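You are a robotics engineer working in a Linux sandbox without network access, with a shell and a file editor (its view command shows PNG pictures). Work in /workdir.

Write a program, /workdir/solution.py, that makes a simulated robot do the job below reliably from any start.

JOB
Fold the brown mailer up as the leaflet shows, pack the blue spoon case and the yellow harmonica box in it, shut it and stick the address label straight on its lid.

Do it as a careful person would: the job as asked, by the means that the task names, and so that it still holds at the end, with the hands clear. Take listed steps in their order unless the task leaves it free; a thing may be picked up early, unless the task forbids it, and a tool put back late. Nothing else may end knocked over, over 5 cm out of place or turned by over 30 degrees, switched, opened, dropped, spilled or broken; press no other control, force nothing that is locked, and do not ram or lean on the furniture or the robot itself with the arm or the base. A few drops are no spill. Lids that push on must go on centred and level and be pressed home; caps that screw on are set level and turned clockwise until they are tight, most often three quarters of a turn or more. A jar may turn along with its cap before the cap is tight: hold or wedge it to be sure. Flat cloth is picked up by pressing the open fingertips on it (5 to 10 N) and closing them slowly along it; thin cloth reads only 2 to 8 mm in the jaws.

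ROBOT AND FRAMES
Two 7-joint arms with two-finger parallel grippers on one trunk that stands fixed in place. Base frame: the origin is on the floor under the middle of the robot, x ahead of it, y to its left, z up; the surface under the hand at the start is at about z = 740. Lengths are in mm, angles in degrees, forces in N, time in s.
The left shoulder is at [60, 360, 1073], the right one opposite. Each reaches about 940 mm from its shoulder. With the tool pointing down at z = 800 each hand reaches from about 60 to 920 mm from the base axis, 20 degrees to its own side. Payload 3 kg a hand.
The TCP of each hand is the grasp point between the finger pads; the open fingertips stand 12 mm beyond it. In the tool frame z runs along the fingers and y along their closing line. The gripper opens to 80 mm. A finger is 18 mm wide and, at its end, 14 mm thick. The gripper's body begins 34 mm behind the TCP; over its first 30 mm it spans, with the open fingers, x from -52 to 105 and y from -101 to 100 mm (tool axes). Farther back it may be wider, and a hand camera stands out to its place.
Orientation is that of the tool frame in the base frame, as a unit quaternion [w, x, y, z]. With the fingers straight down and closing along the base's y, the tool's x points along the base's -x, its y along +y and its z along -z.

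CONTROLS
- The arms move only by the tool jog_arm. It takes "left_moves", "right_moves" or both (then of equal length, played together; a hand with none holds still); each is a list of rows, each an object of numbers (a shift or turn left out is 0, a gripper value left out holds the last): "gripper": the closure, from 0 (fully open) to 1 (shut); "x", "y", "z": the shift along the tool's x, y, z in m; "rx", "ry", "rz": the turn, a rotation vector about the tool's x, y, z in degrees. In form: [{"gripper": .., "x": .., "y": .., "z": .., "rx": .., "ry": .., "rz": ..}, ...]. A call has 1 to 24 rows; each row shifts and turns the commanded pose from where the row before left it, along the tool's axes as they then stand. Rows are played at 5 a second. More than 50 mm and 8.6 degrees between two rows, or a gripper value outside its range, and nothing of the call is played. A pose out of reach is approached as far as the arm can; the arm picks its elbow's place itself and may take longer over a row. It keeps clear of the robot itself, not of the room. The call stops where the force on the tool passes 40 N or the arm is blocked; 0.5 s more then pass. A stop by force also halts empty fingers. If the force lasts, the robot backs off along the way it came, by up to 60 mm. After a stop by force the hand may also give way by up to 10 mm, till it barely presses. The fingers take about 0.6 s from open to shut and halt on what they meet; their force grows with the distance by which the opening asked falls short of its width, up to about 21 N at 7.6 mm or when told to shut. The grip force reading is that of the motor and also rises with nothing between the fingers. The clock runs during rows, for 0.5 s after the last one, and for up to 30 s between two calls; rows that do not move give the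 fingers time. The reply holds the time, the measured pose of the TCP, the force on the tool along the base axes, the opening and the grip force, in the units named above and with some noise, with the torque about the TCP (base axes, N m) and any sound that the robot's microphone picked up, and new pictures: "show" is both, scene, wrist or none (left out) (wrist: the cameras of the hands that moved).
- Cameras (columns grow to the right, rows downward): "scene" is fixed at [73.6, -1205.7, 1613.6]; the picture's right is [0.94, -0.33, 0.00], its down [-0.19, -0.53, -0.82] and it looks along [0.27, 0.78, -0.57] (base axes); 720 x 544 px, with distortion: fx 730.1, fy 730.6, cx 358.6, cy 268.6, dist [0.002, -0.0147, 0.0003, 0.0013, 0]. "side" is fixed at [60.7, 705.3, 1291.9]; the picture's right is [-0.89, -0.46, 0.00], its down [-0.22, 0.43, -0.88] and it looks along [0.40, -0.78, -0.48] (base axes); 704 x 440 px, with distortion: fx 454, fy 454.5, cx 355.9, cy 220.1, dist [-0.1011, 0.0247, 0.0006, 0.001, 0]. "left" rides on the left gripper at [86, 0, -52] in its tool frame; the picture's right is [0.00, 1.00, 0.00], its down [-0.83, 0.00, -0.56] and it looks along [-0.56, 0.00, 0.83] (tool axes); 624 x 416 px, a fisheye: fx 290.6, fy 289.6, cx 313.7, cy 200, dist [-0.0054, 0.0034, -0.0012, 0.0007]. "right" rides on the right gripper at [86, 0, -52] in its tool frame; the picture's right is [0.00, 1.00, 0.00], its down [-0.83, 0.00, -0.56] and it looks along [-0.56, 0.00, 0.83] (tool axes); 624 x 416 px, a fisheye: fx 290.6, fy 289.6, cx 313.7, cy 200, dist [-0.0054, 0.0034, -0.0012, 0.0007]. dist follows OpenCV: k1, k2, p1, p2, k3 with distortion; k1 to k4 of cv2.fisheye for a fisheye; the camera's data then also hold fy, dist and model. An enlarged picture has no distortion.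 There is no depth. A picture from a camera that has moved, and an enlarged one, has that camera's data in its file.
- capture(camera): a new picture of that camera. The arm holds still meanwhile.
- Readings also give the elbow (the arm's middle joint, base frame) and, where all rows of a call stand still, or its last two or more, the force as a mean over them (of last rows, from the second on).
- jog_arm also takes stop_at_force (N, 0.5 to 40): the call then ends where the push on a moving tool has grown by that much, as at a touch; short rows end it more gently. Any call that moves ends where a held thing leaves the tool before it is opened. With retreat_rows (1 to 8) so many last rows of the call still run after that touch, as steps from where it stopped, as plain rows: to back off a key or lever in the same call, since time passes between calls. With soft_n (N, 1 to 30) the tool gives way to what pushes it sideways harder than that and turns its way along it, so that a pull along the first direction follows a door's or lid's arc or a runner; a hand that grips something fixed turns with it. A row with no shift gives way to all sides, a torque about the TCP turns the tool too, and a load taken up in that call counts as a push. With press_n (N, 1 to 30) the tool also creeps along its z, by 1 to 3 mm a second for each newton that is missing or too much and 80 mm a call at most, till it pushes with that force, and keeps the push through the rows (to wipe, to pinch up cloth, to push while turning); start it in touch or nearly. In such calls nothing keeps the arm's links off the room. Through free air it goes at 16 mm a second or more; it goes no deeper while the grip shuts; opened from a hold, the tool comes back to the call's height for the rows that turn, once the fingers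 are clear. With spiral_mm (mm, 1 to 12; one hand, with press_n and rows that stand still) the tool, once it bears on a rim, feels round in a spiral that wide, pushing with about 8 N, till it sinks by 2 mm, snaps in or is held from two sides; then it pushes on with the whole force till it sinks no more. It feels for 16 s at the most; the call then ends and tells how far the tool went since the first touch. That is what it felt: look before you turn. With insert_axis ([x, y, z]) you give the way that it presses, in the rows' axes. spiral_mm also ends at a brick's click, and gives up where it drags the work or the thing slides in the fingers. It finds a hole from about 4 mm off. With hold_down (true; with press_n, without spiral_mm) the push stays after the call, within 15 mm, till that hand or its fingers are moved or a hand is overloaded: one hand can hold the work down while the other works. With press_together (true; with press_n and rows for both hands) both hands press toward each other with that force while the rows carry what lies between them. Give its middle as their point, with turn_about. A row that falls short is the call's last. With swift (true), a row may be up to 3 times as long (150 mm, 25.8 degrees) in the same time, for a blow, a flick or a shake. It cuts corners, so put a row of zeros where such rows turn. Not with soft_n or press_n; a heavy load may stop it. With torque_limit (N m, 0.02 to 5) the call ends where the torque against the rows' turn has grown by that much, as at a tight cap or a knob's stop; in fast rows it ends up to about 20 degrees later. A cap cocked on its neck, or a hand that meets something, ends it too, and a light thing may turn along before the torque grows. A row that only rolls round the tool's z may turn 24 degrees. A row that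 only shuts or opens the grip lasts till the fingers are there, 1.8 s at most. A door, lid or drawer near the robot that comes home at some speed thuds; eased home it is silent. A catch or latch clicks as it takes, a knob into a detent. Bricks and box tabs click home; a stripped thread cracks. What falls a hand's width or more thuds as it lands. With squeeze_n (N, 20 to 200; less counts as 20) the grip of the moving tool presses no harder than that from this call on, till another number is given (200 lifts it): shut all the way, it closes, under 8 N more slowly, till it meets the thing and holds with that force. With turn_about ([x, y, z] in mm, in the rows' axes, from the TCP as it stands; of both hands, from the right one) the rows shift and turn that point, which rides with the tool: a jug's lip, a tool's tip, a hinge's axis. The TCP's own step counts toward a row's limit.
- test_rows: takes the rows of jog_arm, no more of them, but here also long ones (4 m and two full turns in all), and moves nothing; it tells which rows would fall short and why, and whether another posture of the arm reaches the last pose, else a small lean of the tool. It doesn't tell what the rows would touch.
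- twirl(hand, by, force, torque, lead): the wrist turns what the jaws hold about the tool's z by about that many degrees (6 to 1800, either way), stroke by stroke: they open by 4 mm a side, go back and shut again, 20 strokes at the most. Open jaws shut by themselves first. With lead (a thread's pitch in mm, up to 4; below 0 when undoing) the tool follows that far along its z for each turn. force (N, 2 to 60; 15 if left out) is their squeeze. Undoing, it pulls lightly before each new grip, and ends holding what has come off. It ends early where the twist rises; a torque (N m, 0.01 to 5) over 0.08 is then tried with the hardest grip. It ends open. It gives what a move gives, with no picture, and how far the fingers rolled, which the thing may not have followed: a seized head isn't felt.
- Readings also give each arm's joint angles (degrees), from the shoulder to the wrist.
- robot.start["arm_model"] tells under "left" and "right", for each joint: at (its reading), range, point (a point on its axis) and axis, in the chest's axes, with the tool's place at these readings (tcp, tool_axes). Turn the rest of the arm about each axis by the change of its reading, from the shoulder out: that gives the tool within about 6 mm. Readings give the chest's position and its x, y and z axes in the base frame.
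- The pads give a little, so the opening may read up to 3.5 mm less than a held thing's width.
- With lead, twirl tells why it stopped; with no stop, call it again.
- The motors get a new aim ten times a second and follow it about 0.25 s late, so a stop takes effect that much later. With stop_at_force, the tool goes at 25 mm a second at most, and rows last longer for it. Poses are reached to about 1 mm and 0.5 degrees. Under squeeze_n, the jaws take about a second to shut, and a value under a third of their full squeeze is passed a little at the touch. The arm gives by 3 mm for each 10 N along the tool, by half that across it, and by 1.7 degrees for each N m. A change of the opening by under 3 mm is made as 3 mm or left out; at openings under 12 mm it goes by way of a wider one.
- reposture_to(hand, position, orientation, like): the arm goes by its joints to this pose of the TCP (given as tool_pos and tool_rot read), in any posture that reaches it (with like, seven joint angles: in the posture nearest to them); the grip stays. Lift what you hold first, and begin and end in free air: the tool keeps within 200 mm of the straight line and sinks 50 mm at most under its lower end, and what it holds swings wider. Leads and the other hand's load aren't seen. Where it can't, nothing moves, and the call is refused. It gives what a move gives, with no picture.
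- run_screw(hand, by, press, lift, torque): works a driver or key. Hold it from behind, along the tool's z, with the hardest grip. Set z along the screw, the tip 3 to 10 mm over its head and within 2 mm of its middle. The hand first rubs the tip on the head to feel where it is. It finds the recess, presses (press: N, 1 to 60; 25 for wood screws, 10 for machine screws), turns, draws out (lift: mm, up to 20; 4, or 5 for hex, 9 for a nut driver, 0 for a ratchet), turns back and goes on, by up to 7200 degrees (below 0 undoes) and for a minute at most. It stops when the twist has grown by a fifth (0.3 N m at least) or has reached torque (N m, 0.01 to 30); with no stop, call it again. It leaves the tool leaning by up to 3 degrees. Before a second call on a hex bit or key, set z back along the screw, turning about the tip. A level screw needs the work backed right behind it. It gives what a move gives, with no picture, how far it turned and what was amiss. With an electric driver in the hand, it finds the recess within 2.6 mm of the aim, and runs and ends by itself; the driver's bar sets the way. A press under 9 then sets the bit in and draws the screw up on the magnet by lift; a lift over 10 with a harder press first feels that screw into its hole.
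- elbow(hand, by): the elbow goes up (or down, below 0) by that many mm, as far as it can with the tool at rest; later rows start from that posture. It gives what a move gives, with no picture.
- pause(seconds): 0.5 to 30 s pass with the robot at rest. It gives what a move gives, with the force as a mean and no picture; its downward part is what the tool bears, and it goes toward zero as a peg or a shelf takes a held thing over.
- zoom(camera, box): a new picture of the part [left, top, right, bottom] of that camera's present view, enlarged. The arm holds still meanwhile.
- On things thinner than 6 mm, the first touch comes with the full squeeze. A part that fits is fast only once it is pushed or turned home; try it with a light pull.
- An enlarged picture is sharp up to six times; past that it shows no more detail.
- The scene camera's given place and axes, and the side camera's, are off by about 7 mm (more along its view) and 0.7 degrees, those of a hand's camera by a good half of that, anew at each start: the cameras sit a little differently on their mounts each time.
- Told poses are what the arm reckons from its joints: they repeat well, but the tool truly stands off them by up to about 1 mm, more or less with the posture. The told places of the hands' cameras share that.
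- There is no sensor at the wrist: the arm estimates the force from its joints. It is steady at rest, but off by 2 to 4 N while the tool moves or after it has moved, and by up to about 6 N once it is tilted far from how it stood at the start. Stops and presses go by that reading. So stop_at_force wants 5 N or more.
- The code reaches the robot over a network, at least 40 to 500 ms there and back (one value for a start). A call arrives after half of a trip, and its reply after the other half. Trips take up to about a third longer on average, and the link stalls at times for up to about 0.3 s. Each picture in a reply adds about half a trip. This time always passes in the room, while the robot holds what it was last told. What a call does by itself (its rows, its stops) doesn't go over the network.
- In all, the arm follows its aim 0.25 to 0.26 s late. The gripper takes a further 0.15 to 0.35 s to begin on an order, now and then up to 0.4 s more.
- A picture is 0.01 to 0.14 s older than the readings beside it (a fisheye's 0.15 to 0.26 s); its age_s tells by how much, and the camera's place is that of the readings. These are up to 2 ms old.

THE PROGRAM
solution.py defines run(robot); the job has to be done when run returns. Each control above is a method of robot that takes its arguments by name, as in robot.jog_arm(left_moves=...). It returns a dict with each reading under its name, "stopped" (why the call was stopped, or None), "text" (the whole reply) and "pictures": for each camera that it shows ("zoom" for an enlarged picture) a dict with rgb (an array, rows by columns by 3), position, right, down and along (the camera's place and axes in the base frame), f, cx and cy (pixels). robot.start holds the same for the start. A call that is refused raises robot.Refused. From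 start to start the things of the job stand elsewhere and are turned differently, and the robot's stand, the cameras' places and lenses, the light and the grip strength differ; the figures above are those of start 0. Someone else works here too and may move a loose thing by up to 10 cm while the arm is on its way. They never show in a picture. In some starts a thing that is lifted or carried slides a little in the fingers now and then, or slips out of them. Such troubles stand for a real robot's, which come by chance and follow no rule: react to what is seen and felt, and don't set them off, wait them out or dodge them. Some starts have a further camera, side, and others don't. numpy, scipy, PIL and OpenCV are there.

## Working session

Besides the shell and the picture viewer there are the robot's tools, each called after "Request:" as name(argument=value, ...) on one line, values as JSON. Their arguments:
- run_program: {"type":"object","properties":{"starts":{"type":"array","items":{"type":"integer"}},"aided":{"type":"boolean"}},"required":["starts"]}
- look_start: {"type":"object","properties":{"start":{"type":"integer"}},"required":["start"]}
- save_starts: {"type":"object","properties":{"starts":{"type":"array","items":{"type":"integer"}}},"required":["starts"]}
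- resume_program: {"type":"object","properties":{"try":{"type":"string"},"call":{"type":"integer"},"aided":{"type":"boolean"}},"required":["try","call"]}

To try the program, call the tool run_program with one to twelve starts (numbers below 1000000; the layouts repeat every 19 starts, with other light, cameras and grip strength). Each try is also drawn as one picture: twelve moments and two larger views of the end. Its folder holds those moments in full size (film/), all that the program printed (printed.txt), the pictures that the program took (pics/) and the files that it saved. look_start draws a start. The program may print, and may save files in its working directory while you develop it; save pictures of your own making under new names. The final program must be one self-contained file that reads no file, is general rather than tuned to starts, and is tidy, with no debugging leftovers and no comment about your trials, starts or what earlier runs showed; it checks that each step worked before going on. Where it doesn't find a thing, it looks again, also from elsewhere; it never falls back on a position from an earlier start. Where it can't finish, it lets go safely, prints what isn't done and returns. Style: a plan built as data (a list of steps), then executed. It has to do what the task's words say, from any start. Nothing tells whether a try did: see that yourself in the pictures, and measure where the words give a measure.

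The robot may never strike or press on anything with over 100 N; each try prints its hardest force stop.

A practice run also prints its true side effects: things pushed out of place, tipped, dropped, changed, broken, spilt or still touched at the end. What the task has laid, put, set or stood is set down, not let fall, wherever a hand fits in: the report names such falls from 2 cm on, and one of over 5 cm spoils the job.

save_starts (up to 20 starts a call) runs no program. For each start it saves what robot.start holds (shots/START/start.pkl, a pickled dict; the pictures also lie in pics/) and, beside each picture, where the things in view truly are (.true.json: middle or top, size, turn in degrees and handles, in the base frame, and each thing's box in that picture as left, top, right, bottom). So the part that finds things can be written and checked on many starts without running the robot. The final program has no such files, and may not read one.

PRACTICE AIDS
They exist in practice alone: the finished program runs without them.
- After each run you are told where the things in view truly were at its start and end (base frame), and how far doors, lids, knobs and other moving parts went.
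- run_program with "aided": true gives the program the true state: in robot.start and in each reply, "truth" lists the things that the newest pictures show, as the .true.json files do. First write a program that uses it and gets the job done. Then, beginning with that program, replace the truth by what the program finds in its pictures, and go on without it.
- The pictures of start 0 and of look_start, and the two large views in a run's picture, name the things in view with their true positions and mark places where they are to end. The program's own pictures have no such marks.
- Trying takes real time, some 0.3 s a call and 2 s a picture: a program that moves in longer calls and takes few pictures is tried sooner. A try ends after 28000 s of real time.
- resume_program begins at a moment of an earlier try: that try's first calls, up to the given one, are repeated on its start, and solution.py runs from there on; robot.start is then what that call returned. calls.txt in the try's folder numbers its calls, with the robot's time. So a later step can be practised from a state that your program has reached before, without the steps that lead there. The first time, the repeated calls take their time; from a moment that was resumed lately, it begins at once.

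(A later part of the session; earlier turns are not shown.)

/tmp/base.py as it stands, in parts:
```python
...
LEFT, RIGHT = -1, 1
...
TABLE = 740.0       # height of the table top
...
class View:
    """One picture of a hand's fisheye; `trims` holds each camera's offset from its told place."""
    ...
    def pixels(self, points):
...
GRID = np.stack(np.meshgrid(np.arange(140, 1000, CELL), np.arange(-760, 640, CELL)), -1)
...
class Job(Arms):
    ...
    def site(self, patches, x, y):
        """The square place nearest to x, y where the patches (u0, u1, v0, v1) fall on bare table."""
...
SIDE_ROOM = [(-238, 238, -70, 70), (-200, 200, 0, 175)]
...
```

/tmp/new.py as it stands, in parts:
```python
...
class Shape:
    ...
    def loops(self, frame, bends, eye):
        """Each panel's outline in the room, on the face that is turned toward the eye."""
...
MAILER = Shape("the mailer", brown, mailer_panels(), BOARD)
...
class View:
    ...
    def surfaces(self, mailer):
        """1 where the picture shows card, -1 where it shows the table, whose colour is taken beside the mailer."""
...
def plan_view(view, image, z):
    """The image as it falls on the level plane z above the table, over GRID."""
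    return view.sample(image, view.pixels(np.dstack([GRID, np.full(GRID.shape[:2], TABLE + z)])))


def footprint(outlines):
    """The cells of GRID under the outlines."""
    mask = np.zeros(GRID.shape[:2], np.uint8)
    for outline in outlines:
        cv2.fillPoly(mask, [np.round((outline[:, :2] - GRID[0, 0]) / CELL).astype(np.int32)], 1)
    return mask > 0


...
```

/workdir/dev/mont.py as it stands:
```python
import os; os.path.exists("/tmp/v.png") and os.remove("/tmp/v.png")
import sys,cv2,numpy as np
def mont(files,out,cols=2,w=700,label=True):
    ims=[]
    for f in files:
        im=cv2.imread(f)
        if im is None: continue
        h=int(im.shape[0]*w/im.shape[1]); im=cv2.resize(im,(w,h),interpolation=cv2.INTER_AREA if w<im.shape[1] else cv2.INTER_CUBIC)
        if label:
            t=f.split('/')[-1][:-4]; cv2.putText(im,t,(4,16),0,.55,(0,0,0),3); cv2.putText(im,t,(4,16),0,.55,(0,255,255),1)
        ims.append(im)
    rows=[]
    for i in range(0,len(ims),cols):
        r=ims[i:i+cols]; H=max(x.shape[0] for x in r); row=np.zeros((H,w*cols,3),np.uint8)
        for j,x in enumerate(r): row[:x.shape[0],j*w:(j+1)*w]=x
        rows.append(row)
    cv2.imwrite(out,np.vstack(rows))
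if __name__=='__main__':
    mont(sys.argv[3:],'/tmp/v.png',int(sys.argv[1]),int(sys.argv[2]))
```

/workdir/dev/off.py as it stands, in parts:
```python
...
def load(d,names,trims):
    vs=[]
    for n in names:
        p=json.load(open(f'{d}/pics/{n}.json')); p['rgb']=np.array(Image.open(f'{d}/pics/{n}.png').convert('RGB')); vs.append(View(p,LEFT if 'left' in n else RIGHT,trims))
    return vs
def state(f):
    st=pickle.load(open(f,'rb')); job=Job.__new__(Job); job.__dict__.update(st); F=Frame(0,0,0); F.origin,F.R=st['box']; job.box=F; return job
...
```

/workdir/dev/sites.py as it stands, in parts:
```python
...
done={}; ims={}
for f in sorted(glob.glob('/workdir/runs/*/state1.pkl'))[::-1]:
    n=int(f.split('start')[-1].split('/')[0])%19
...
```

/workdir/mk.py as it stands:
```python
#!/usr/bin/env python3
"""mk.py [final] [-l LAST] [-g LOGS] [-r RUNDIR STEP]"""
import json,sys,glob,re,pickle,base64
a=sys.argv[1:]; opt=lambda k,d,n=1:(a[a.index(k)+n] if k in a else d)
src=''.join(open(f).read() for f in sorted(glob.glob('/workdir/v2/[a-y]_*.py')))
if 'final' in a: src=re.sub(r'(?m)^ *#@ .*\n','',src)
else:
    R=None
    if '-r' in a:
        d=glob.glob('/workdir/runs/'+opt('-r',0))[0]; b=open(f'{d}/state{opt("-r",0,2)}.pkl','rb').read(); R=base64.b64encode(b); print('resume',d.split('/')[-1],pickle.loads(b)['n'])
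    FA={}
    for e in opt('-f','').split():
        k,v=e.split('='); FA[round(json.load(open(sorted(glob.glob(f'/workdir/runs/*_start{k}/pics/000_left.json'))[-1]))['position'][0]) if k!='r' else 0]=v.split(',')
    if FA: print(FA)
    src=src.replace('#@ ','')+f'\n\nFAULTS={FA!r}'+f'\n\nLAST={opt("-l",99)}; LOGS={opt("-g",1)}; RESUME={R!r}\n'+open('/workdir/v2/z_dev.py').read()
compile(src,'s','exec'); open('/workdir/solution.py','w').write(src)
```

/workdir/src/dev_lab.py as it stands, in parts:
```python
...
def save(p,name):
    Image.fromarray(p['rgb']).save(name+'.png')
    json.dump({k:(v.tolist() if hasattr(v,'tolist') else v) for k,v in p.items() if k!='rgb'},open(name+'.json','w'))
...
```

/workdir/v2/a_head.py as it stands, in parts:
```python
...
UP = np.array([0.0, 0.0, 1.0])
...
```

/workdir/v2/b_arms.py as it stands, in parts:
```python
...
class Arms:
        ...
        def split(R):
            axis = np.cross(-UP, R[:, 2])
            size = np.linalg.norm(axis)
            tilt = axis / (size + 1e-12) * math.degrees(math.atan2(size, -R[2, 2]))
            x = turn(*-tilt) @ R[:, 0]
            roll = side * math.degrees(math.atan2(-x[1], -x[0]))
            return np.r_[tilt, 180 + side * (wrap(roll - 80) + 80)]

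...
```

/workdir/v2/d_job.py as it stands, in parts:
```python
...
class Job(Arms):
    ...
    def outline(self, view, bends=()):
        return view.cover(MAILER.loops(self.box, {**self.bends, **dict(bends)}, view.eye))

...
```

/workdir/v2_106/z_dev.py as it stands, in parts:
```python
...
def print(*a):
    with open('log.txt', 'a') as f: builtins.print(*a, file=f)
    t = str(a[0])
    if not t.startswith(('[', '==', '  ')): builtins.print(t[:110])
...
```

```bash
cd /workdir; python3 - <<'E'
import pickle,numpy as np
st=pickle.load(open('runs/115_start102/state6.pkl','rb'))
for k,t in st['truth'].items():
    if 'now' not in t: print(k,{a:b for a,b in t.items() if a not in('box','n')})
E
grep -l "turn in the left ears: stopped\|turn in the right ears: stopped" runs/*/printed.txt; python3 dev/mont.py 2 700 runs/115_start102/pics/000_scene.png runs/115_start102/pics/000_side.png runs/115_start102/fit148l.jpg runs/115_start102/map.png
```

```text
brown mailer {'name': 'brown mailer', 'centre': [529.0, -51.0, 742.0], 'size': [206.0, 128.0, 3.0], 'yaw': -90.0, 'tilt': 0, 'foot_top_z': [740.0, 744.0]}
blue spoon case {'name': 'blue spoon case', 'centre': [413.0, 251.0, 756.0], 'size': [120.0, 42.0, 22.0], 'yaw': 121.0, 'tilt': 0, 'foot_top_z': [745.0, 767.0]}
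brown mailer inside {'name': 'brown mailer inside', 'top': [533.0, -51.0, 743.0], 'size': [162.0, 101.0], 'yaw': -90.0}
yellow harmonica box {'name': 'yellow harmonica box', 'centre': [335.0, 210.0, 757.0], 'size': [110.0, 34.0, 24.0], 'yaw': 114.0, 'tilt': 0, 'foot_top_z': [745.0, 769.0]}
address label {'name': 'address label', 'centre': [450.0, -449.0, 815.0], 'size': [66.0, 95.0, 0.0], 'yaw': -122.0, 'tilt': 0, 'foot_top_z': [814.0, 816.0]}
label feeder {'name': 'label feeder', 'centre': [480.0, -468.0, 777.0], 'size': [120.0, 118.0, 75.0], 'yaw': -122.0, 'tilt': 0, 'foot_top_z': [740.0, 815.0]}
sold tray {'name': 'sold tray', 'centre': [374.0, 231.0, 745.0], 'size': [150.0, 190.0, 11.0], 'yaw': 118.0, 'tilt': 0, 'foot_top_z': [740.0, 751.0]}
runs/090_start55/printed.txt
runs/090_start56/printed.txt
runs/096_start83/printed.txt
runs/106_start102/printed.txt
runs/115_start102/printed.txt
```

View /tmp/v.png

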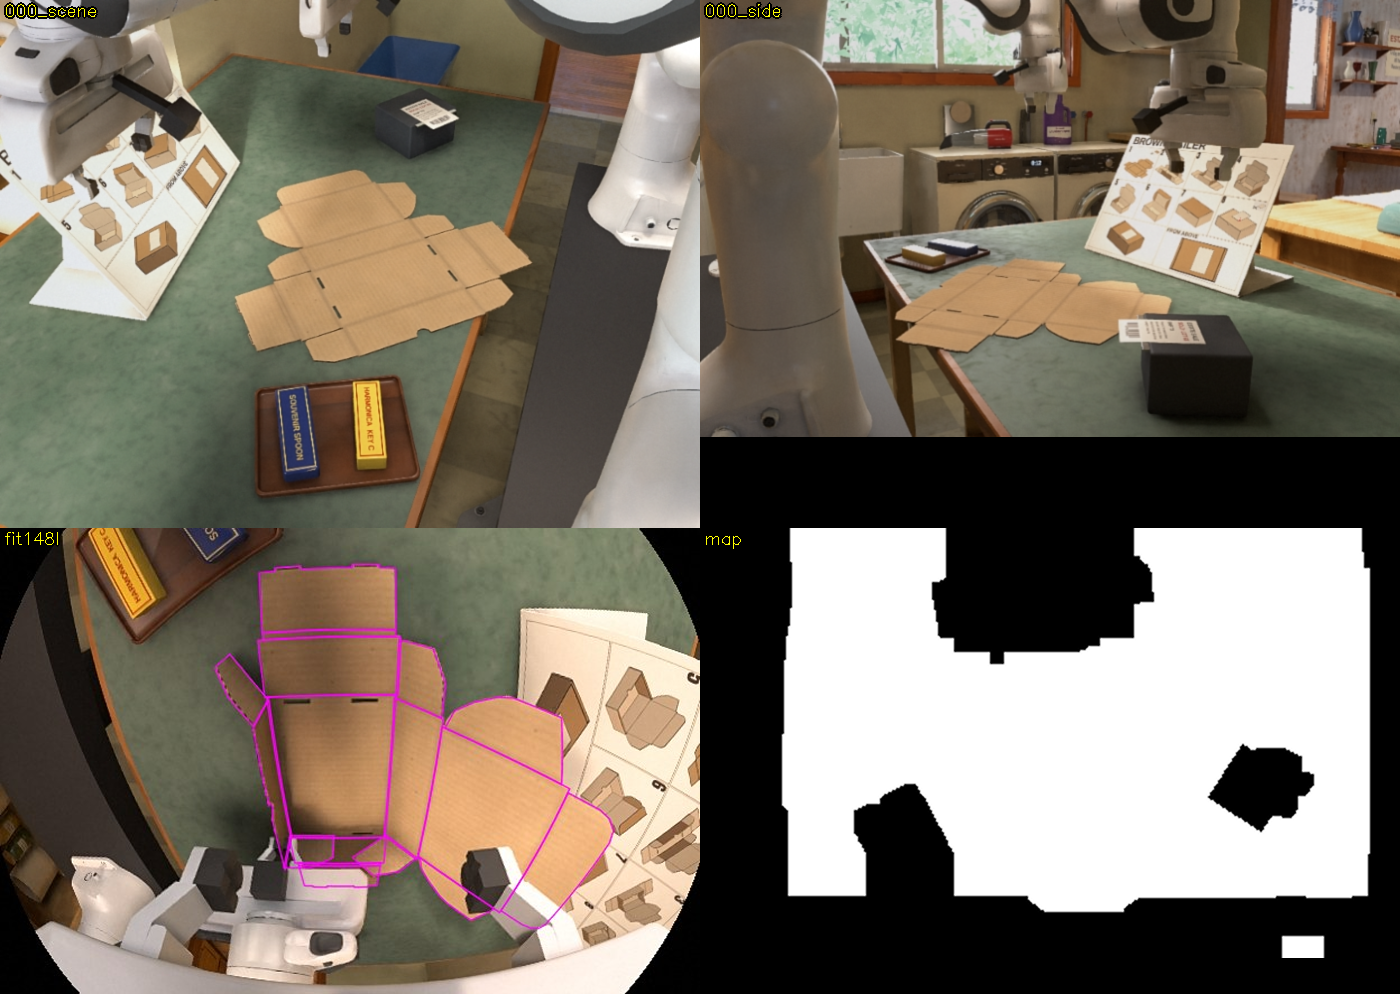

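```bash
cd /workdir; cat v2/c_sight.py; cat dev/off.py
```

```text
# ---------------------------------------------------------------- shapes

Panel = namedtuple("Panel", "outline parent point axis", defaults=(None, None, None))


class Shape:
    """Flat panels joined by creases. They stand out in `tint`."""

    def __init__(self, name, tint, panels, thickness=0.0):
        self.name, self.tint, self.thickness = name, tint, thickness
        self.panels = {key: panel._replace(outline=self.dotted(panel.outline)) for key, panel in panels.items()}
        self.owner = np.concatenate([[key] * len(panel.outline) for key, panel in self.panels.items()])

    @staticmethod
    def dotted(corners):
        corners = np.array(corners, float)
        sides = zip(corners, np.roll(corners, -1, 0))
        return np.array([a + (b - a) * t for a, b in sides for t in span(0, 1, 5 / np.linalg.norm(b - a))[:-1]])

    def loops(self, frame, bends, eye):
        """Each panel's outline in the room, on the face that is turned toward the eye."""
        placed, loops = {None: (frame.R, frame.origin)}, []
        for key, panel in self.panels.items():
            R, shift = placed[panel.parent]
            if bends.get(key):
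                bend = turn(*np.multiply(panel.axis, bends[key]))
                R, shift = R @ bend, shift + R @ (panel.point - bend @ panel.point)
            placed[key] = R, shift
            loop = panel.outline @ R.T + shift
            loops.append(loop + R[:, 2] * math.copysign(self.thickness / 2, (eye - loop[0]) @ R[:, 2]))
        return loops


def oblong(u0, u1, v0, v1):
    return [(u0, v0), (u1, v0), (u1, v1), (u0, v1)]


def mailer_panels():
    def across(outline, parent, v):
        return Panel([(a, b, BOARD / 2) for a, b in outline], parent, (0, v, BOARD / 2), (np.sign(v), 0, 0))

    def along(side, outline, parent, u):
        return Panel([(side * a, b, BOARD / 2) for a, b in outline], parent, (side * u, 0, BOARD / 2), (0, -side, 0))

    notch = [(10 * cos(a), 10 * sin(a) - 123) for a in (180, 135, 90, 45, 0)]
    corner = [(88, 247.7), (88, 278), (85, 288.5), (77, 296.5), (66, 299.2)]
    ear = [(100, 66), (160, 66), (160, 104.3), (133, 120.5), (100, 121)]
    tab = [(169.1, 61), (226, 59), (226, 45), (229, 45), (229, 22), (226, 22)]
    wing = [(92, 240.2), (142, 222.2), (142, 182), (138, 169.5), (126.3, 150), (112, 133), (92, 126)]
    panels = {
        "base": across(oblong(-103.3, 103.3, -64, 64), None, 64),
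        "front": across([(-100, -123), *notch, (100, -123), (100, -64), (-100, -64)], "base", -64),
        "back": across(oblong(-100, 100, 64, 123), "base", 64),
        "lid": across(oblong(-92, 92, 123, 247.7), "back", 123),
        "tuck": across(corner + [(-a, b) for a, b in corner[::-1]], "lid", 247.7)}
    for side, name in NAME.items():
        panels.update({
            name + " front ear": along(side, [(a, -b) for a, b in ear], "front", 100),
            name + " back ear": along(side, ear, "back", 100),
            name + " wall": along(side, oblong(103.3, 162.3, -66, 66), "base", 103.3),
            name + " top": along(side, oblong(162.3, 169.1, -61, 61), name + " wall", 162.3),
            name + " inner": along(side, tab + [(a, -b) for a, b in tab[::-1]], name + " top", 169.1),
            name + " wing": along(side, wing, "lid", 92)})
    return panels


def block(name, tint, length, width, height=0.0, rounding=0.0):
    u, v = length / 2 - rounding, width / 2 - rounding
    plan = oblong(-u, u, -v, v)
    faces = {"top": Panel([(u, v, height) for u, v in plan])}
    for k in range(4 if height else 0):
        a, b = plan[k - 1], plan[k]
        faces[f"side {k}"] = Panel([(*a, 0), (*b, 0), (*b, height), (*a, height)])
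    shape = Shape(name, tint, faces)
    shape.width, shape.height = width, height
    return shape


def brown(red, green, blue):
    return np.clip(190 * (red - 0.85 * green) / (green + 40), 0, 60)


def navy(red, green, blue):
    """Blue, and the gilt border next to it."""
    body = np.clip(blue - red, 0, 25)
    gilt = 2 * np.minimum(green - 0.72 * red, red - green + 10)
    return np.clip(gilt, body, cv2.dilate(body, np.ones((9, 9), np.uint8)))


def yellow(red, green, blue):
    return np.maximum(green - 0.7 * blue, 0)


def white(red, green, blue):
    return blue


MAILER = Shape("the mailer", brown, mailer_panels(), BOARD)
SPOON_CASE = block("the spoon case", navy, 120, 42, 22, rounding=1)
HARMONICA_BOX = block("the harmonica box", yellow, 110, 34, 24)
LABEL = block("the label", white, 66, 95)


# ---------------------------------------------------------------- sight

Fit = namedtuple("Fit", "frame bends support")


class View:
    """One picture of a hand's fisheye; `trims` holds each camera's offset from its told place."""

    def __init__(self, picture, side, trims):
        self.lens, self.side, self.trims = picture, side, trims
        self.rgb = cv2.GaussianBlur(np.asarray(picture["rgb"], np.float32), (0, 0), 0.6)
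        self.axes = np.column_stack([picture[key] for key in ("right", "down", "along")])
        self.eye = np.array(picture["position"], float)

    def pixels(self, points):
        trim = self.trims[self.side]
        x, y, z = np.moveaxis(((points - self.eye) @ self.axes - trim[:3]) @ turn(*trim[3:]), -1, 0)
        off = np.hypot(x, y) + 1e-9
        angle = np.minimum(np.arctan2(off, z), 1.6)
        scale = angle * np.polyval([*self.lens["dist"][::-1], 1], angle ** 2) / off
        return np.stack([self.lens["cx"] + self.lens["f"] * x * scale,
                         self.lens["cy"] + self.lens["fy"] * y * scale], -1)

    @staticmethod
    def sample(image, pixels):
        pixels = pixels.astype(np.float32)
        return cv2.remap(image, pixels[..., 0], pixels[..., 1], cv2.INTER_LINEAR, borderValue=(np.nan,) * 3)

    def tinted(self, shape):
        """The picture in the shape's tint, with print and creases smoothed away."""
        return cv2.morphologyEx(shape.tint(*cv2.split(self.rgb)), cv2.MORPH_CLOSE, np.ones((7, 7), np.uint8))

    def surfaces(self, mailer):
        """1 where the picture shows card, -1 where it shows the table, whose colour is taken beside the mailer."""
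        red, green, blue = np.moveaxis(cv2.GaussianBlur(self.rgb, (0, 0), 1.0) + 4, -1, 0)
        warmth, chill = np.log(red / green), np.log(blue / green)
        beside = cv2.dilate(mailer, np.ones((31, 31))) > cv2.dilate(mailer, np.ones((9, 9)))
        if not beside.any():
            return 0 * mailer
        warmth, chill = warmth - np.percentile(warmth[beside], 35), chill - np.median(chill[beside])
        burnt = red > 0.92 * np.percentile(red, 99.8)
        table = (warmth < 0.07) & (chill < 0.2) & ~burnt
        card = (burnt | (warmth > 0.17)) & (warmth < 0.6) & (chill < 0.1)
        return np.float32(card) - table

    def face(self, frame, margin):
        """The print on the frame's plane, a pixel to the mm, as large as the label and a margin round it."""
        u, v = np.meshgrid(np.arange(-33 - margin, 34 + margin), np.arange(-47 - margin, 48 + margin))
        grey = self.sample(self.rgb[..., 1], self.pixels(frame.world(np.dstack([u, v, 0 * u]))))
        grey[np.isnan(grey)] = np.median(np.nan_to_num(grey))
        return cv2.GaussianBlur(grey, (0, 0), 1) / (cv2.GaussianBlur(grey, (0, 0), 5) + 1)

    def cover(self, loops):
        mask = np.zeros(self.rgb.shape[:2], np.uint8)
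        for loop in loops:
            cv2.fillPoly(mask, [np.round(self.pixels(loop) * 8).astype(np.int32)], 1, shift=3)
        return mask.astype(np.float32)

    def edges(self, shape, frame, bends, reach):
        """For the shape's silhouette: its points' numbers, their normals, and the edge seen near each."""
        loops = shape.loops(frame, bends, self.eye)
        rings = [self.pixels(loop) for loop in loops]
        spots = np.concatenate(rings)
        normals = np.concatenate([np.roll(ring, 1, 0) - np.roll(ring, -1, 0) for ring in rings])[:, ::-1] * (1, -1)
        normals /= np.linalg.norm(normals, axis=1, keepdims=True) + 1e-9
        line = lambda steps: spots[:, None] + normals[:, None] * np.reshape(steps, (1, -1, 1))
        covered = self.sample(self.cover(loops), line([-5, -2.5, 2.5, 5])) @ np.array([0.25, 0.25, -0.25, -0.25])
        normals *= np.sign(np.nan_to_num(covered))[:, None]
        steps = np.arange(-reach - 2, reach + 2.1, 0.5)
        profile = self.sample(self.tinted(shape), line(steps))
        drop = np.nan_to_num(profile[:, :-6] - profile[:, 6:])
        peak = np.clip(drop.argmax(1), 1, drop.shape[1] - 2)
        before, top, after = (drop[np.arange(len(drop)), peak + k] for k in (-1, 0, 1))
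        found = steps[peak + 3] + 0.25 * (after - before) / np.maximum(2 * top - before - after, 1e-3)
        found[(top < 7) | (top < np.maximum(before, after))] = np.nan
        chosen = np.flatnonzero(np.abs(covered) > 0.45)
        return chosen, normals[chosen], (spots + normals * found[:, None])[chosen]


def fit(views, shape, frame, bends=None, loose=None, trim=False, reaches=(12, 8, 5, 3, 3)):
    """Lay the shape's silhouette on the pictures by its place, its turn and what is named in `loose`
    (bends, or "z" for its height, each with its spread); with `trim`, also by the cameras' offsets."""
    bends, loose = bends or {}, loose or {}
    spread = np.array([30, 30, 10, 1, *loose.values(), *([3, 3, 3, 0.4, 0.4, 0.4] * 2 if trim else [])], float)

    def posed(x):
        change = dict(zip(loose, x[4:]))
        if trim:
            views[0].trims.update({LEFT: x[-12:-6], RIGHT: x[-6:]})
        return (frame.at(x[0], x[1], change.get("z", 0), x[2]),
                {key: bends.get(key, 0) + change.get(key, 0) for key in shape.panels})

    def misses(x):
        place = posed(x)
        return np.concatenate([((seen - view.pixels(np.concatenate(shape.loops(*place, view.eye))[chosen]))
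                                * normals).sum(1) - x[3] for view, (chosen, normals, seen) in zip(views, edges)])

    x = np.zeros(len(spread))
    for reach in reaches:
        edges = [view.edges(shape, *posed(x), reach) for view in views]
        soft = reach / 4
        x = least_squares(lambda x: np.r_[soft * np.arctan(np.nan_to_num(misses(x)) / soft), x / spread],
                          x, x_scale=spread, max_nfev=8).x
    hits = np.abs(np.nan_to_num(misses(x), nan=9)) < 1.5
    owners = np.concatenate([shape.owner[chosen] for chosen, _, _ in edges])
    support = {key: hits[owners == key].mean() for key in shape.panels if (owners == key).sum() >= 5}
    return Fit(*posed(x), {**support, "all": hits.sum() / max(len(hits), 30)})


def nearby(view, shape, frame, bends):
    """The place within 12 cm of the frame at which the shape's silhouette stands out most."""
    chosen, normals, _ = view.edges(shape, frame, bends, 2)
    points = frame.local(np.concatenate(shape.loops(frame, bends, view.eye))[chosen])
    image, astride = view.tinted(shape), normals[:, None] * [[-5], [5]]

    def contrast(place):
        return np.nansum(view.sample(image, view.pixels(place.world(points))[:, None] + astride) @ np.float32([1, -1]))

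    shifts = span(-120, 120, 6)
    return max((frame.at(u, v, 0, yaw) for u, v, yaw in itertools.product(shifts, shifts, span(-18, 18, 6))),
               key=contrast)


def recognise(view, face, frame):
    """The frame near the given one, and in its plane, where the picture shows this face; or None."""
    scores = {yaw: cv2.matchTemplate(view.face(frame.at(0, 0, 0, yaw), 25), face, cv2.TM_CCOEFF_NORMED)
              for yaw in span(-30, 30, 1)}
    yaw = max(scores, key=lambda yaw: scores[yaw].max())
    _, score, _, corner = cv2.minMaxLoc(scores[yaw])
    shift = np.array(corner) - np.array(scores[yaw].shape[::-1]) // 2
    #@ print('      face %.2f' % score, shift, yaw)
    return frame.at(0, 0, 0, yaw).at(*shift) if score > 0.45 else None


CELL = 4.0
GRID = np.stack(np.meshgrid(np.arange(140, 1000, CELL), np.arange(-760, 640, CELL)), -1)
REACH = {side: (GRID[..., 0] > 250) & (GRID[..., 0] < 770) & (side * GRID[..., 1] < -60) for side in NAME}


def plan_view(view, image, z):
    """The image as it falls on the level plane z above the table, over GRID."""
    return view.sample(image, view.pixels(np.dstack([GRID, np.full(GRID.shape[:2], TABLE + z)])))


def footprint(outlines):
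    """The cells of GRID under the outlines."""
    mask = np.zeros(GRID.shape[:2], np.uint8)
    for outline in outlines:
        cv2.fillPoly(mask, [np.round((outline[:, :2] - GRID[0, 0]) / CELL).astype(np.int32)], 1)
    return mask > 0


def stencil(outlines, radius):
    """The outlines (x, y about the middle) drawn in cells."""
    half = math.ceil(radius / CELL)
    mask = np.zeros((2 * half + 1,) * 2, np.uint8)
    for outline in outlines:
        cv2.fillPoly(mask, [np.round((outline[:, :2] / CELL + half) * 8).astype(np.int32)], 1, shift=3)
    return mask


def candidates(views, shape, z, period, allowed=True):
    """For each view, the two places on the plane z where the shape's outline stands out most; best first."""
    flat = shape.loops(Frame(0, 0, 0), {}, UP * 2000)
    radius = np.linalg.norm(np.concatenate(flat)[:, :2], axis=1).max() + 5 * CELL
    top = np.concatenate(flat)[:, 2].max() - TABLE
    kernels = {}
    for yaw in np.arange(0, period, 6.0):
        inside = stencil([loop @ turn(z=yaw).T for loop in flat], radius)
        rim = inside - cv2.erode(inside, np.ones((9, 9), np.uint8))
        ring = cv2.dilate(inside, np.ones((7, 7), np.uint8)) - inside
        kernels[yaw] = np.float32(rim / rim.sum() - ring / ring.sum())
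    found = []
    for view in views:
        image = plan_view(view, view.tinted(shape), z + top)
        seen = np.isfinite(image)
        image[~seen] = np.nanmedian(image)
        scores = np.array([cv2.filter2D(image, -1, kernel) * (seen & allowed) for kernel in kernels.values()])
        for _ in range(2):
            k, row, column = np.unravel_index(scores.argmax(), scores.shape)
            found.append((scores.max(), Frame(*GRID[row, column], list(kernels)[k], z), view))
            scores[:, np.linalg.norm(GRID - GRID[row, column], axis=-1) < radius] = 0
    return [(frame, view) for _, frame, view in sorted(found, key=lambda entry: -entry[0])]


import json,pickle,numpy as np,cv2,sys
from PIL import Image
exec(open('/tmp/base.py').read())
def load(d,names,trims):
    vs=[]
    for n in names:
        p=json.load(open(f'{d}/pics/{n}.json')); p['rgb']=np.array(Image.open(f'{d}/pics/{n}.png').convert('RGB')); vs.append(View(p,LEFT if 'left' in n else RIGHT,trims))
    return vs
def state(f):
    st=pickle.load(open(f,'rb')); job=Job.__new__(Job); job.__dict__.update(st); F=Frame(0,0,0); F.origin,F.R=st['box']; job.box=F; return job
def draw(views,r,tag):
    out=[]
    for view in views:
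        im=np.ascontiguousarray(view.lens['rgb']).copy()
        for l in MAILER.loops(r.frame,r.bends,view.eye): cv2.polylines(im,[np.round(view.pixels(l)*8).astype(np.int32)],True,(255,0,255),1,cv2.LINE_AA,3)
        f=f'/tmp/{tag}{NAME[view.side][0]}.png'; Image.fromarray(im).save(f); out.append(f)
    return out
def tell(job,f): return '%.2f/%.2f (%.0f %.0f %.1f) '%(f.support['all'],job.merit(f),*f.frame.origin[:2],f.frame.yaw)+' '.join(f'{k}={f.bends[k]:.0f}' for k in ('left wall','left top','left inner','right wall','lid','back'))
```

```bash
cd /workdir; cat v2/f_pack.py v2/g_close.py
```

```text
# ---------------------------------------------------------------- the lid

LID_AT_REST = 25    # how far over level the lid stands once it has been laid back
LID_HELD = 5        # and how far while its wings are folded
OPEN_LID = {"lid": 8, "tuck": 12}
ANY_OPEN_LID = {"lid": (0, -20, -42, -65), "tuck": (0, 20, 42, 64)}
ANY_LID = {"lid": (-65, -40, -18, 8, 30, 55, 90), "tuck": (64, 60, 58, 68, 75, 80, 90)}


def lid_frame(box, rise):
    """The mailer's frame turned with the lid, which stands `rise` over level behind the box."""
    return box.tipped((0, 64, HINGE), u=rise)


def tuck_grip(box, side, rise, slope, width=0, out=0):
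    """The jaws along the tuck flap, which stands `slope` over level."""
    flap = lid_frame(box, rise).tipped((0, 188.7, HINGE), u=slope - rise - 90)
    return flap.tool(side, (52, 188.7, HINGE + 36 + out), 0, (8, 0), width, TCP)


def take_tuck(job, side, slope):
    rise = 90 + job.bends["lid"]
    job.travel({side: tuck_grip(job.box, side, rise, slope, 70, 45)}, 210)
    job.go(side, tuck_grip(job.box, side, rise, slope, 70), step=15)
    job.grip(side, 0)
    job.wait(0.5)
    job.holds[side] = "tuck"
    #@ job.log('tuck')
    require(1.5 < job.pose(side).width < 6, "the tuck flap is not in the jaws")
    return rise


def lay_lid_back(job):
    """Bend the lid far back, out of the way of the hands; that also creases its tuck flap."""
    carry(job, RIGHT, job.site(BOX_ROOM, 470, 0), UPRIGHT_LID)
    rise = take_tuck(job, LEFT, 90)
    job.go(LEFT, *(tuck_grip(job.box, LEFT, a, 92) for a in span(rise, -22, 6)))
    job.wait(2)
    #@ job.log('back')
    job.go(LEFT, *(tuck_grip(job.box, LEFT, a, 92) for a in span(-22, LID_HELD, 6)))
    require(1.5 < job.pose(LEFT).width < 6, "the tuck flap has slipped out of the jaws")


def fold_wing(job, side):
    """The other hand holds the lid level by its tuck flap; this one folds the wing far over."""
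    release(job, side)
    if job.holds[-side] != "tuck":
        rise = take_tuck(job, -side, 92)
        job.go(-side, *(tuck_grip(job.box, -side, a, 92) for a in span(rise, LID_HELD, 5)))
    lid, wing = lid_frame(job.box, LID_HELD), NAME[side] + " wing"

    def finger(u, z, lean=35):
        return lid.tool(side, (u, 142, HINGE + z), 0, (lean, 0), 0, (-9, 0, TIP))

    def fold(a):
        return finger(*arc((92, 0), 39, a), np.interp(a, [45, 110, 160], [35, 25, 5]))

    job.travel({side: finger(160, 30)}, 130)
    job.go(side, finger(155, -22), finger(128, -22), step=12)
    job.go(side, finger(127, 0), finger(122, 26), step=6)
    job.go(side, *map(fold, span(45, 160, 8)))
    job.wait(3)
    #@ job.log('wing')
    job.go(side, *map(fold, span(150, 70, 10)), finger(160, 80, 25))
    job.bends[wing] = 95
    release(job, -side)
    job.look(loose=OPEN_LID)
    require(job.shows({wing: 95}, {wing: 30}), f"the {wing} does not stand")


# ---------------------------------------------------------------- packing

def hold_rim(job, side):
    """Steady the box under a fingertip on its side wall."""
    hold = job.box.tool(side, (101.5, -44, RIM), 0, (38, 0), 0, (9, 0, TIP))
    if job.holds[side] != "rim" or np.linalg.norm(job.pose(side).p - hold.p) > 5:
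        job.travel({side: hold._replace(p=hold.p + 25 * UP)}, 120)
        job.press({side: hold}, 9)
        job.holds[side] = "rim"


def over(frame, height, width=80):
    """The left hand above a thing that lies along the frame's u."""
    return frame.at(0, 0, 0, wrap(frame.yaw + 60, 180) - 60 - frame.yaw).tool(LEFT, (0, 0, height), 0, width=width)


def pick(job, shape):
    """Take one of the goods near its top, so that the hand will clear the box's rim; gives the pose of the grip."""
    for _ in range(3):
        place = find(job, shape, LEFT, TRAY, lambda place: over(place, 110))
        job.go(LEFT, over(place, shape.height + 20, shape.width + 22))
        close = fit(job.photograph(LEFT), shape, place, loose={"z": 3}, reaches=(12, 8, 5, 3))
        #@ print('      close support %.2f' % close.support['all'], place.local(close.frame.origin)); job.spotted(shape, close.frame)
        if close.support["all"] > 0.15 and close.frame.near(place, 10, 6):
            break
    grip = over(place, shape.height - 12, shape.width + 22)
    job.go(LEFT, grip, step=12)
    job.grip(LEFT, 0)
    job.wait(0.5)
    #@ job.log('got', 0)
    require(has(job, shape), f"{shape.name} is not in the jaws")
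    job.holds[LEFT] = shape.name
    return grip


def has(job, shape):
    return abs(job.pose(LEFT).width - shape.width + 1) < 4


def pack(job, shape, v):
    """Set one of the goods down on the box's floor, at v."""
    if job.holds[RIGHT] != "rim":
        release(job, RIGHT)
    job.look(loose=OPEN_LID)
    hold_rim(job, RIGHT)
    grip = pick(job, shape)

    def inside(z, width=0, out=0):
        return job.box.tool(LEFT, (out, v, BOARD + shape.height - 12 + z), 0, width=width)

    try:
        job.go(LEFT, job.shifted(LEFT, 25 * UP), step=10)
        job.travel({LEFT: inside(75, out=250)}, 90)
        job.go(LEFT, inside(75), step=30)
        job.go(LEFT, inside(25), step=10)
        job.go(LEFT, inside(9), step=5)
        job.go(LEFT, inside(3), step=GENTLY)
        #@ job.log('down')
        require(has(job, shape), f"{shape.name} has slipped out of the jaws")
    except Trouble:
        if has(job, shape):
            job.travel({LEFT: grip._replace(width=0)}, 190, step=15)
        raise
    job.holds[LEFT] = None
    job.grip(LEFT, shape.width + 5)
    job.go(LEFT, inside(20, None), step=8)
    job.go(LEFT, inside(85, None), step=15)
    #@ job.log('put'); job.spotted(shape, job.box)


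def push_back(job, shape, v):
    """Slide what lies in the box to v, to make room for the fingers."""
    def fingers(v, z):
        return job.box.tool(LEFT, (0, v, z), 0, width=0)

    end = v - shape.width / 2 - 13
    job.look(loose=OPEN_LID)
    hold_rim(job, RIGHT)
    job.travel({LEFT: fingers(-31, 80)}, 105)
    job.go(LEFT, fingers(-31, 70))
    job.go(LEFT, fingers(-31, 19), step=10)
    job.go(LEFT, fingers(end, 19), step=4)
    #@ job.log('pushed')
    job.go(LEFT, fingers(end - 6, 19), fingers(end - 6, 100), step=15)
    #@ job.log('up'); job.spotted(shape, job.box)


# ---------------------------------------------------------------- shutting

def crease_tuck(job):
    """Bring the lid up by its tuck flap, and bend the flap well in on the way."""
    if job.bends["lid"] > -40:
        return
    release(job, RIGHT)
    job.look(loose=OPEN_LID)
    hold_rim(job, LEFT)
    rise = take_tuck(job, RIGHT, 92)

    def raised(a, width=0, out=0):
        return tuck_grip(job.box, RIGHT, a, np.interp(a, [25, 100], [92, 150]), width, out)

    job.go(RIGHT, *map(raised, span(rise, 100, 5)))
    job.wait(2)
    #@ job.log('100')
    job.go(RIGHT, *map(raised, span(100, 70, 5)))
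    job.grip(RIGHT, 60)
    job.go(RIGHT, raised(70, 60, 50))
    job.holds[RIGHT] = None
    job.look(loose={"lid": (-65, -40, -18), "tuck": (64, 60, 55)})
    require(job.bends["lid"] > -40, "the lid has not come up")


# The back finger's way with the lid: the lid's angle, the finger's distance from its edge, and its slant to it.
LID_WAY = [(-40, 15, 85), (-20, 15, 70), (0, 15, 50), (15, 22, 38), (30, 30, 25), (44, 47, 14), (54, 47, 14)]


def shut(job):
    """The right hand takes the lid and its tuck flap between its fingers, and steers the flap into the box;
    the left one steadies the box, and then backs it."""
    box = job.box

    def astride(v, z, width, lean=0):
        return box.tool(RIGHT, (10, v, z), 0, (5, lean), width, (0, -width / 2, TIP))

    def on_lid(past, inset, slant, width):
        """The back finger on the lid, which stands `past` beyond upright; the front one before the flap."""
        v, z = arc((64, HINGE), 124.7 - inset, 90 + past)
        return astride(v + 1.4 * cos(past), z + 1.4 * sin(past), width, 90 - past - slant)

    def backstop(v, z, u=30):
        return box.tool(LEFT, (u, v, z), 90, (0, 38), 80, (-9, 0, TIP))

    hold_rim(job, LEFT)
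    way = [entry for entry in LID_WAY[:-1] if entry[0] > job.bends["lid"] - 14] or LID_WAY[-1:]
    first, past = on_lid(*way[0], 80), way[-1][0]
    behind = first._replace(p=first.p + box.R @ (0, 35 * cos(way[0][0]), 35 * max(sin(way[0][0]), 0)))
    job.travel({RIGHT: behind._replace(p=behind.p - 48 * behind.R[:, 2])}, 235)
    job.go(RIGHT, behind, step=12)
    job.go(RIGHT, *(on_lid(*entry, 80) for entry in way), step=6)
    #@ job.log('44')
    job.go(LEFT, job.shifted(LEFT, 3.5 * UP), step=2)
    job.go(RIGHT, *(on_lid(past, 47, 14 + 22 * part, 80 - 34 * part) for part in span(0, 1, 0.1)))
    #@ job.log('folded')
    job.go(LEFT, job.shifted(LEFT, 8 * UP), box.tool(LEFT, (160, -44, 90), 0, (38, 0), 0), step=10)
    job.holds[LEFT] = None
    job.move({LEFT: [box.tool(LEFT, (170, 130, 90), 0, (30, 0), 0)], RIGHT: [on_lid(54, 47, 36, 46)]})
    job.go(LEFT, *job.swing(LEFT, job.aim[LEFT], backstop(130, 60, 70)), backstop(110, 45))
    job.go(LEFT, backstop(66, 42), step=5)
    #@ job.log('stop')
    job.go(RIGHT, *(on_lid(a, 47, 36, 43) for a in span(54, 75, 2)))
    #@ job.log('75')
    job.go(RIGHT, *(on_lid(75 + 5 * part, 47, 36 - 30 * part, 46 + 14 * part) for part in span(0, 1, 0.1)))
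    job.go(RIGHT, astride(-10, 80, 40), astride(-36, 82, 0), step=10)
    #@ job.log('sprung')
    job.go(RIGHT, astride(-36, 59.5, 0), step=1.5)
    job.wait(2)
    #@ job.log('pressed')
    job.move({RIGHT: [astride(-36, 130, 0)], LEFT: [backstop(110, 80)]}, step=10)
    job.look(loose={"lid": (55, 90), "tuck": (80, 90)})
    require(job.bends["lid"] > 82, "the lid has sprung open")
    job.bends.update({"lid": 90, "tuck": 90})


# ---------------------------------------------------------------- the label

LABEL_PLACE = 20    # the leaflet shows the label upright, this far right of the lid's middle
WIDE_REACHES = (20, 12, 8, 5, 3, 3)


def label_grip(label, side, u, z, width, lean):
    """The jaws from the side over the label's free end, the lower fingertip at u, z."""
    return label.tool(side, (u, -37, z), -90, (lean, 0), width, (0, width / 2, TIP))


def label_spot(job):
    return job.box.at(LABEL_PLACE, 1, RIM - 0.8)


def label_on_lid(job):
    """Where the last pictures show the label on the lid, or None."""
    found = fit(job.views, LABEL, label_spot(job), loose={"z": 2}, reaches=WIDE_REACHES)
    #@ print('      on lid %.2f' % found.support['all'], label_spot(job).local(found.frame.origin), '%.1f' % wrap(found.frame.yaw - job.box.yaw))
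    return found.frame if found.support["all"] > 0.5 else None


def peel_label(job):
    """Take the label off its feeder, with the hand that has room for it."""
    label = upright(find(job, LABEL, RIGHT, FEEDER, lambda place: upright(place).tool(RIGHT, (0, 32, 125), -90, width=80)))
    job.face = job.views[0].face(label, -3)
    wrist = label.world((190, -37, 0))
    side = RIGHT if math.hypot(wrist[0] - 60, wrist[1] + 360) > 325 else LEFT
    if side == LEFT:
        job.travel({RIGHT: Pose(np.array([450.0, -640.0, TABLE + 360]), attitude(-135), 80)}, 260)

    def jaws(u, z, width):
        return label_grip(label, side, u, z, width, 48)

    job.travel({side: jaws(60, 45, 30)}, 190)
    job.go(side, jaws(45, 9, 30), jaws(17, 3, 30), step=8)
    job.go(side, *(jaws(17, 3 + (30 - width) * 0.2, width) for width in span(24, 0, 6)))
    job.holds[side] = "label"
    #@ job.log('pinch')
    job.go(side, jaws(10, 35, 0), jaws(5, 60, 0), step=3)
    job.go(side, jaws(5, 95, 0))
    #@ job.log('peeled')


def lay_label(job):
    """One hand lays the label's free edge on the lid, and the other pins it there."""
    if "label" not in job.holds.values():
        job.look()
        if job.face is not None and label_on_lid(job):
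            return
        peel_label(job)
    side = LEFT if job.holds[LEFT] == "label" else RIGHT

    def jaws(u, z, v=0):
        return label_grip(label_spot(job).at(side * 5, v), side, u, z, 0, 32)

    def pin(v, z):
        return label_spot(job).tool(-side, (4, v, z), 90, (0, 35), 26, (9, 0, TIP))

    job.travel({side: jaws(-7, 58)}, 170)
    job.look()
    job.go(side, jaws(-7, 58))
    spot = label_spot(job)
    job.travel({-side: spot.tool(-side, (130, 30, 110), 0, (10, 0), 80)}, 150)
    hanging = spot.at(-side * 11, 0, 36.5).tipped((0, 0, 0), v=-side * 61)
    outline = fit(job.photograph(-side), LABEL, hanging, reaches=WIDE_REACHES)
    seen = outline.frame if outline.support["all"] > 0.6 else recognise(job.views[0], job.face, hanging)
    #@ print('      outline %.2f' % outline.support['all'], seen and hanging.local(seen.origin))
    #@ job.spotted(LABEL, hanging)
    if not seen:
        job.holds[side] = None
        raise Trouble("the label is not in the jaws")
    level = seen.carry(jaws(-7, 58), hanging)

    def trued(u, z, width=0, v=0):
        return Pose(level.p + jaws(u, z, v).p - jaws(-7, 58).p, level.R, width)

    job.go(side, level)
    job.go(-side, spot.tool(-side, (200, 100, 90), 0, (10, 0)))
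    job.go(-side, *job.swing(-side, job.aim[-side], pin(120, 70)))
    #@ job.log('over')
    job.go(side, trued(-7, 44), trued(3, 36), trued(9, 24), step=2)
    #@ job.log('laid'); job.spotted(LABEL, spot)
    job.go(-side, pin(36, 35), pin(36, 10), step=12)
    job.press({-side: pin(36, 0)}, 10)
    job.grip(side, 8)
    job.holds[side] = None
    job.go(side, trued(16, 22, 8, -28), step=2)
    #@ job.log('away'); job.spotted(LABEL, spot)
    job.move({side: [trued(30, 40, 8, -35), trued(160, 90, 8, -35)], -side: [pin(36, 8), pin(36, 40)]}, step=15)
    job.look()
    require(label_on_lid(job), "the label does not lie on the lid")


def press_label(job):
    """Press the label on all over, and see that it and the lid lie as they should."""
    label = label_on_lid(job)
    require(label, "the label does not lie on the lid")
    u, v, _ = job.box.local(label.origin)
    spot = job.box.at(u, v, RIM - 2.3)

    def dab(u, v, z):
        return spot.tool(RIGHT, (u, v, z + v * 0.026), 0, width=0)

    job.travel({LEFT: spot.tool(LEFT, (220, 0, 230), 0), RIGHT: dab(0, 0, 10)}, 110)
    for u, v in itertools.product((-24, -8, 8, 24), (33, 0, -33)):
        job.go(RIGHT, *(dab(u, v, z) for z in (5, 5, 0, -3, -3, -3, 5)))
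    job.go(RIGHT, job.shifted(RIGHT, 60 * UP))
    job.look(loose={"lid": (55, 90), "tuck": (80, 90)})
    require(job.bends["lid"] > 82, "the lid has sprung open")
    label = label_on_lid(job)
    #@ job.spotted(LABEL, label_spot(job))
    require(label and abs(wrap(label.yaw - job.box.yaw)) < 5, "the label does not lie straight on the lid")
```

```bash
cd /workdir; ./mk.py final; cp solution.py /tmp/base.py; python3 - <<'E'
exec(open('/workdir/dev/off.py').read())
job=state('runs/115_start102/state6.pkl')
job.clear=np.unpackbits(job.clear)[:GRID[...,0].size].reshape(GRID.shape[:2])>0
for y in range(40,170,8):
    r=int((y+760)/4); xs=GRID[r,:,0][(~job.clear[r])&(GRID[r,:,0]>560)]
    print(y,xs[:1])
# leaflet corner from the hand picture
d=pickle.load(open('runs/115_start102/fit148.pkl','rb')); v=View(d['views'][0][0],LEFT,d['trims'])
px=v.pixels(np.dstack([GRID,np.full(GRID.shape[:2],TABLE)]))
for p in ((521*624/700,(609-528)*624/700),(646*624/700,(613-528)*624/700),(519*624/700,(700-528)*624/700)):
    k=np.linalg.norm(px-p,axis=-1).argmin(); print(p,GRID.reshape(-1,2)[k])
for inner in (150,130,120,110):
  for far in (212,225):
    hr=[(-190,-298,55,130),(-inner,-215,0,far)]
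    s=job.site(SIDE_ROOM+hr,520,0); print(inner,far,s.origin)
E
ls shots | head -30; grep -h "leaflet" shots/7/pics/*scene.true.json 2>/dev/null | head; ls shots/7 shots/7/pics
```

```text
40 [728.]
48 [728.]
56 [728.]
64 [752.]
72 [752.]
80 [752.]
88 [752.]
96 [752.]
104 [752.]
112 [752.]
120 [752.]
128 [752.]
136 [780.]
144 [780.]
152 [780.]
160 [784.]
168 [836.]
(464.4342857142857, 72.20571428571428) [712. 148.]
(575.8628571428571, 75.77142857142857) [896. 180.]
(462.6514285714286, 153.3257142857143) [728.  48.]
150 212 [528. -52. 740.]
150 225 [520. -56. 740.]
130 212 [528. -52. 740.]
130 225 [520. -56. 740.]
120 212 [528. -52. 740.]
120 225 [520. -56. 740.]
110 212 [528. -52. 740.]
110 225 [524. -52. 740.]
0
1
10
11
12
13
14
15
16
17
18
2
3
4
5
6
7
8
9
shots/7:
pics
start.pkl

shots/7/pics:
000_left.json
000_left.png
000_left.true.json
000_right.json
000_right.png
000_right.true.json
000_scene.json
000_scene.png
000_scene.true.json
000_side.json
000_side.png
000_side.true.json
```

```bash
cd /workdir; cat > /tmp/maps.py <<'E'
exec(open('/workdir/dev/off.py').read())
import glob,os,re
best={}
for f in sorted(glob.glob('/workdir/runs/*_start*/state1.pkl')):
    d=os.path.dirname(f); s=int(d.split('start')[-1])
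    if int(os.path.basename(d)[:3])>=89 and len(glob.glob(d+'/pics/0[01]*_left.png'))>=4: best[s%19]=d
out={}
for k in sorted(best):
    d=best[k]; job=state(d+'/state1.pkl')
    names=[os.path.basename(p)[:-4] for p in sorted(glob.glob(d+'/pics/*.png')) if not os.path.basename(p).startswith('000')][:6]
    vs=load(d,names,job.trims)
    P=np.array([plan_view(v,v.surfaces(job.outline(v)),0) for v in vs])
    rgb=np.array([plan_view(v,v.rgb,0) for v in vs])
    out[k]=(d,P,footprint(MAILER.loops(job.box,{},UP*2000)),np.unpackbits(job.clear)[:GRID[...,0].size].reshape(GRID.shape[:2])>0,np.nan_to_num(rgb).astype(np.uint8),{n:(s and (s[0],s[1])) for n,s in job.seen.items()})
    print(k,d[-14:],names[0],names[-1])
pickle.dump(out,open('/tmp/maps.pkl','wb'))
d,P,blank,clear,rgb,_=out[7]
fl=lambda a:np.swapaxes(a,0,1)[::-1,::-1]
row=lambda ims:np.concatenate(ims,1)
A=np.concatenate([row([fl(r) for r in rgb[:3]]),row([fl(np.dstack([np.uint8(np.where(np.isnan(p),60,(p<-.5)*255))]*3)) for p in P[:3]]),row([fl(r) for r in rgb[3:]]),row([fl(np.dstack([np.uint8(np.where(np.isnan(p),60,(p<-.5)*255))]*3)) for p in P[3:]])],0)
Image.fromarray(A).save('/tmp/v.png')
E
python3 /tmp/maps.py
```

```text
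0 ns/115_start95 003_left 018_right
1 ns/093_start77 003_left 016_right
2 ns/093_start78 003_left 018_right
3 ns/105_start79 004_left 019_right
4 ns/093_start80 004_left 019_right
5 s/115_start100 003_left 018_right
6 s/115_start101 003_left 017_right
7 s/115_start102 003_left 018_right
8 ns/105_start84 003_left 018_right
9 ns/105_start85 003_left 018_right
10 ns/105_start86 004_left 019_right
11 ns/096_start87 003_left 018_right
12 ns/105_start88 003_left 015_right
13 ns/105_start89 003_left 017_right
14 ns/096_start90 003_left 017_right
15 ns/096_start91 003_left 017_right
16 ns/105_start92 003_left 018_right
17 ns/093_start74 004_left 019_right
18 ns/093_start75 003_left 018_right
```

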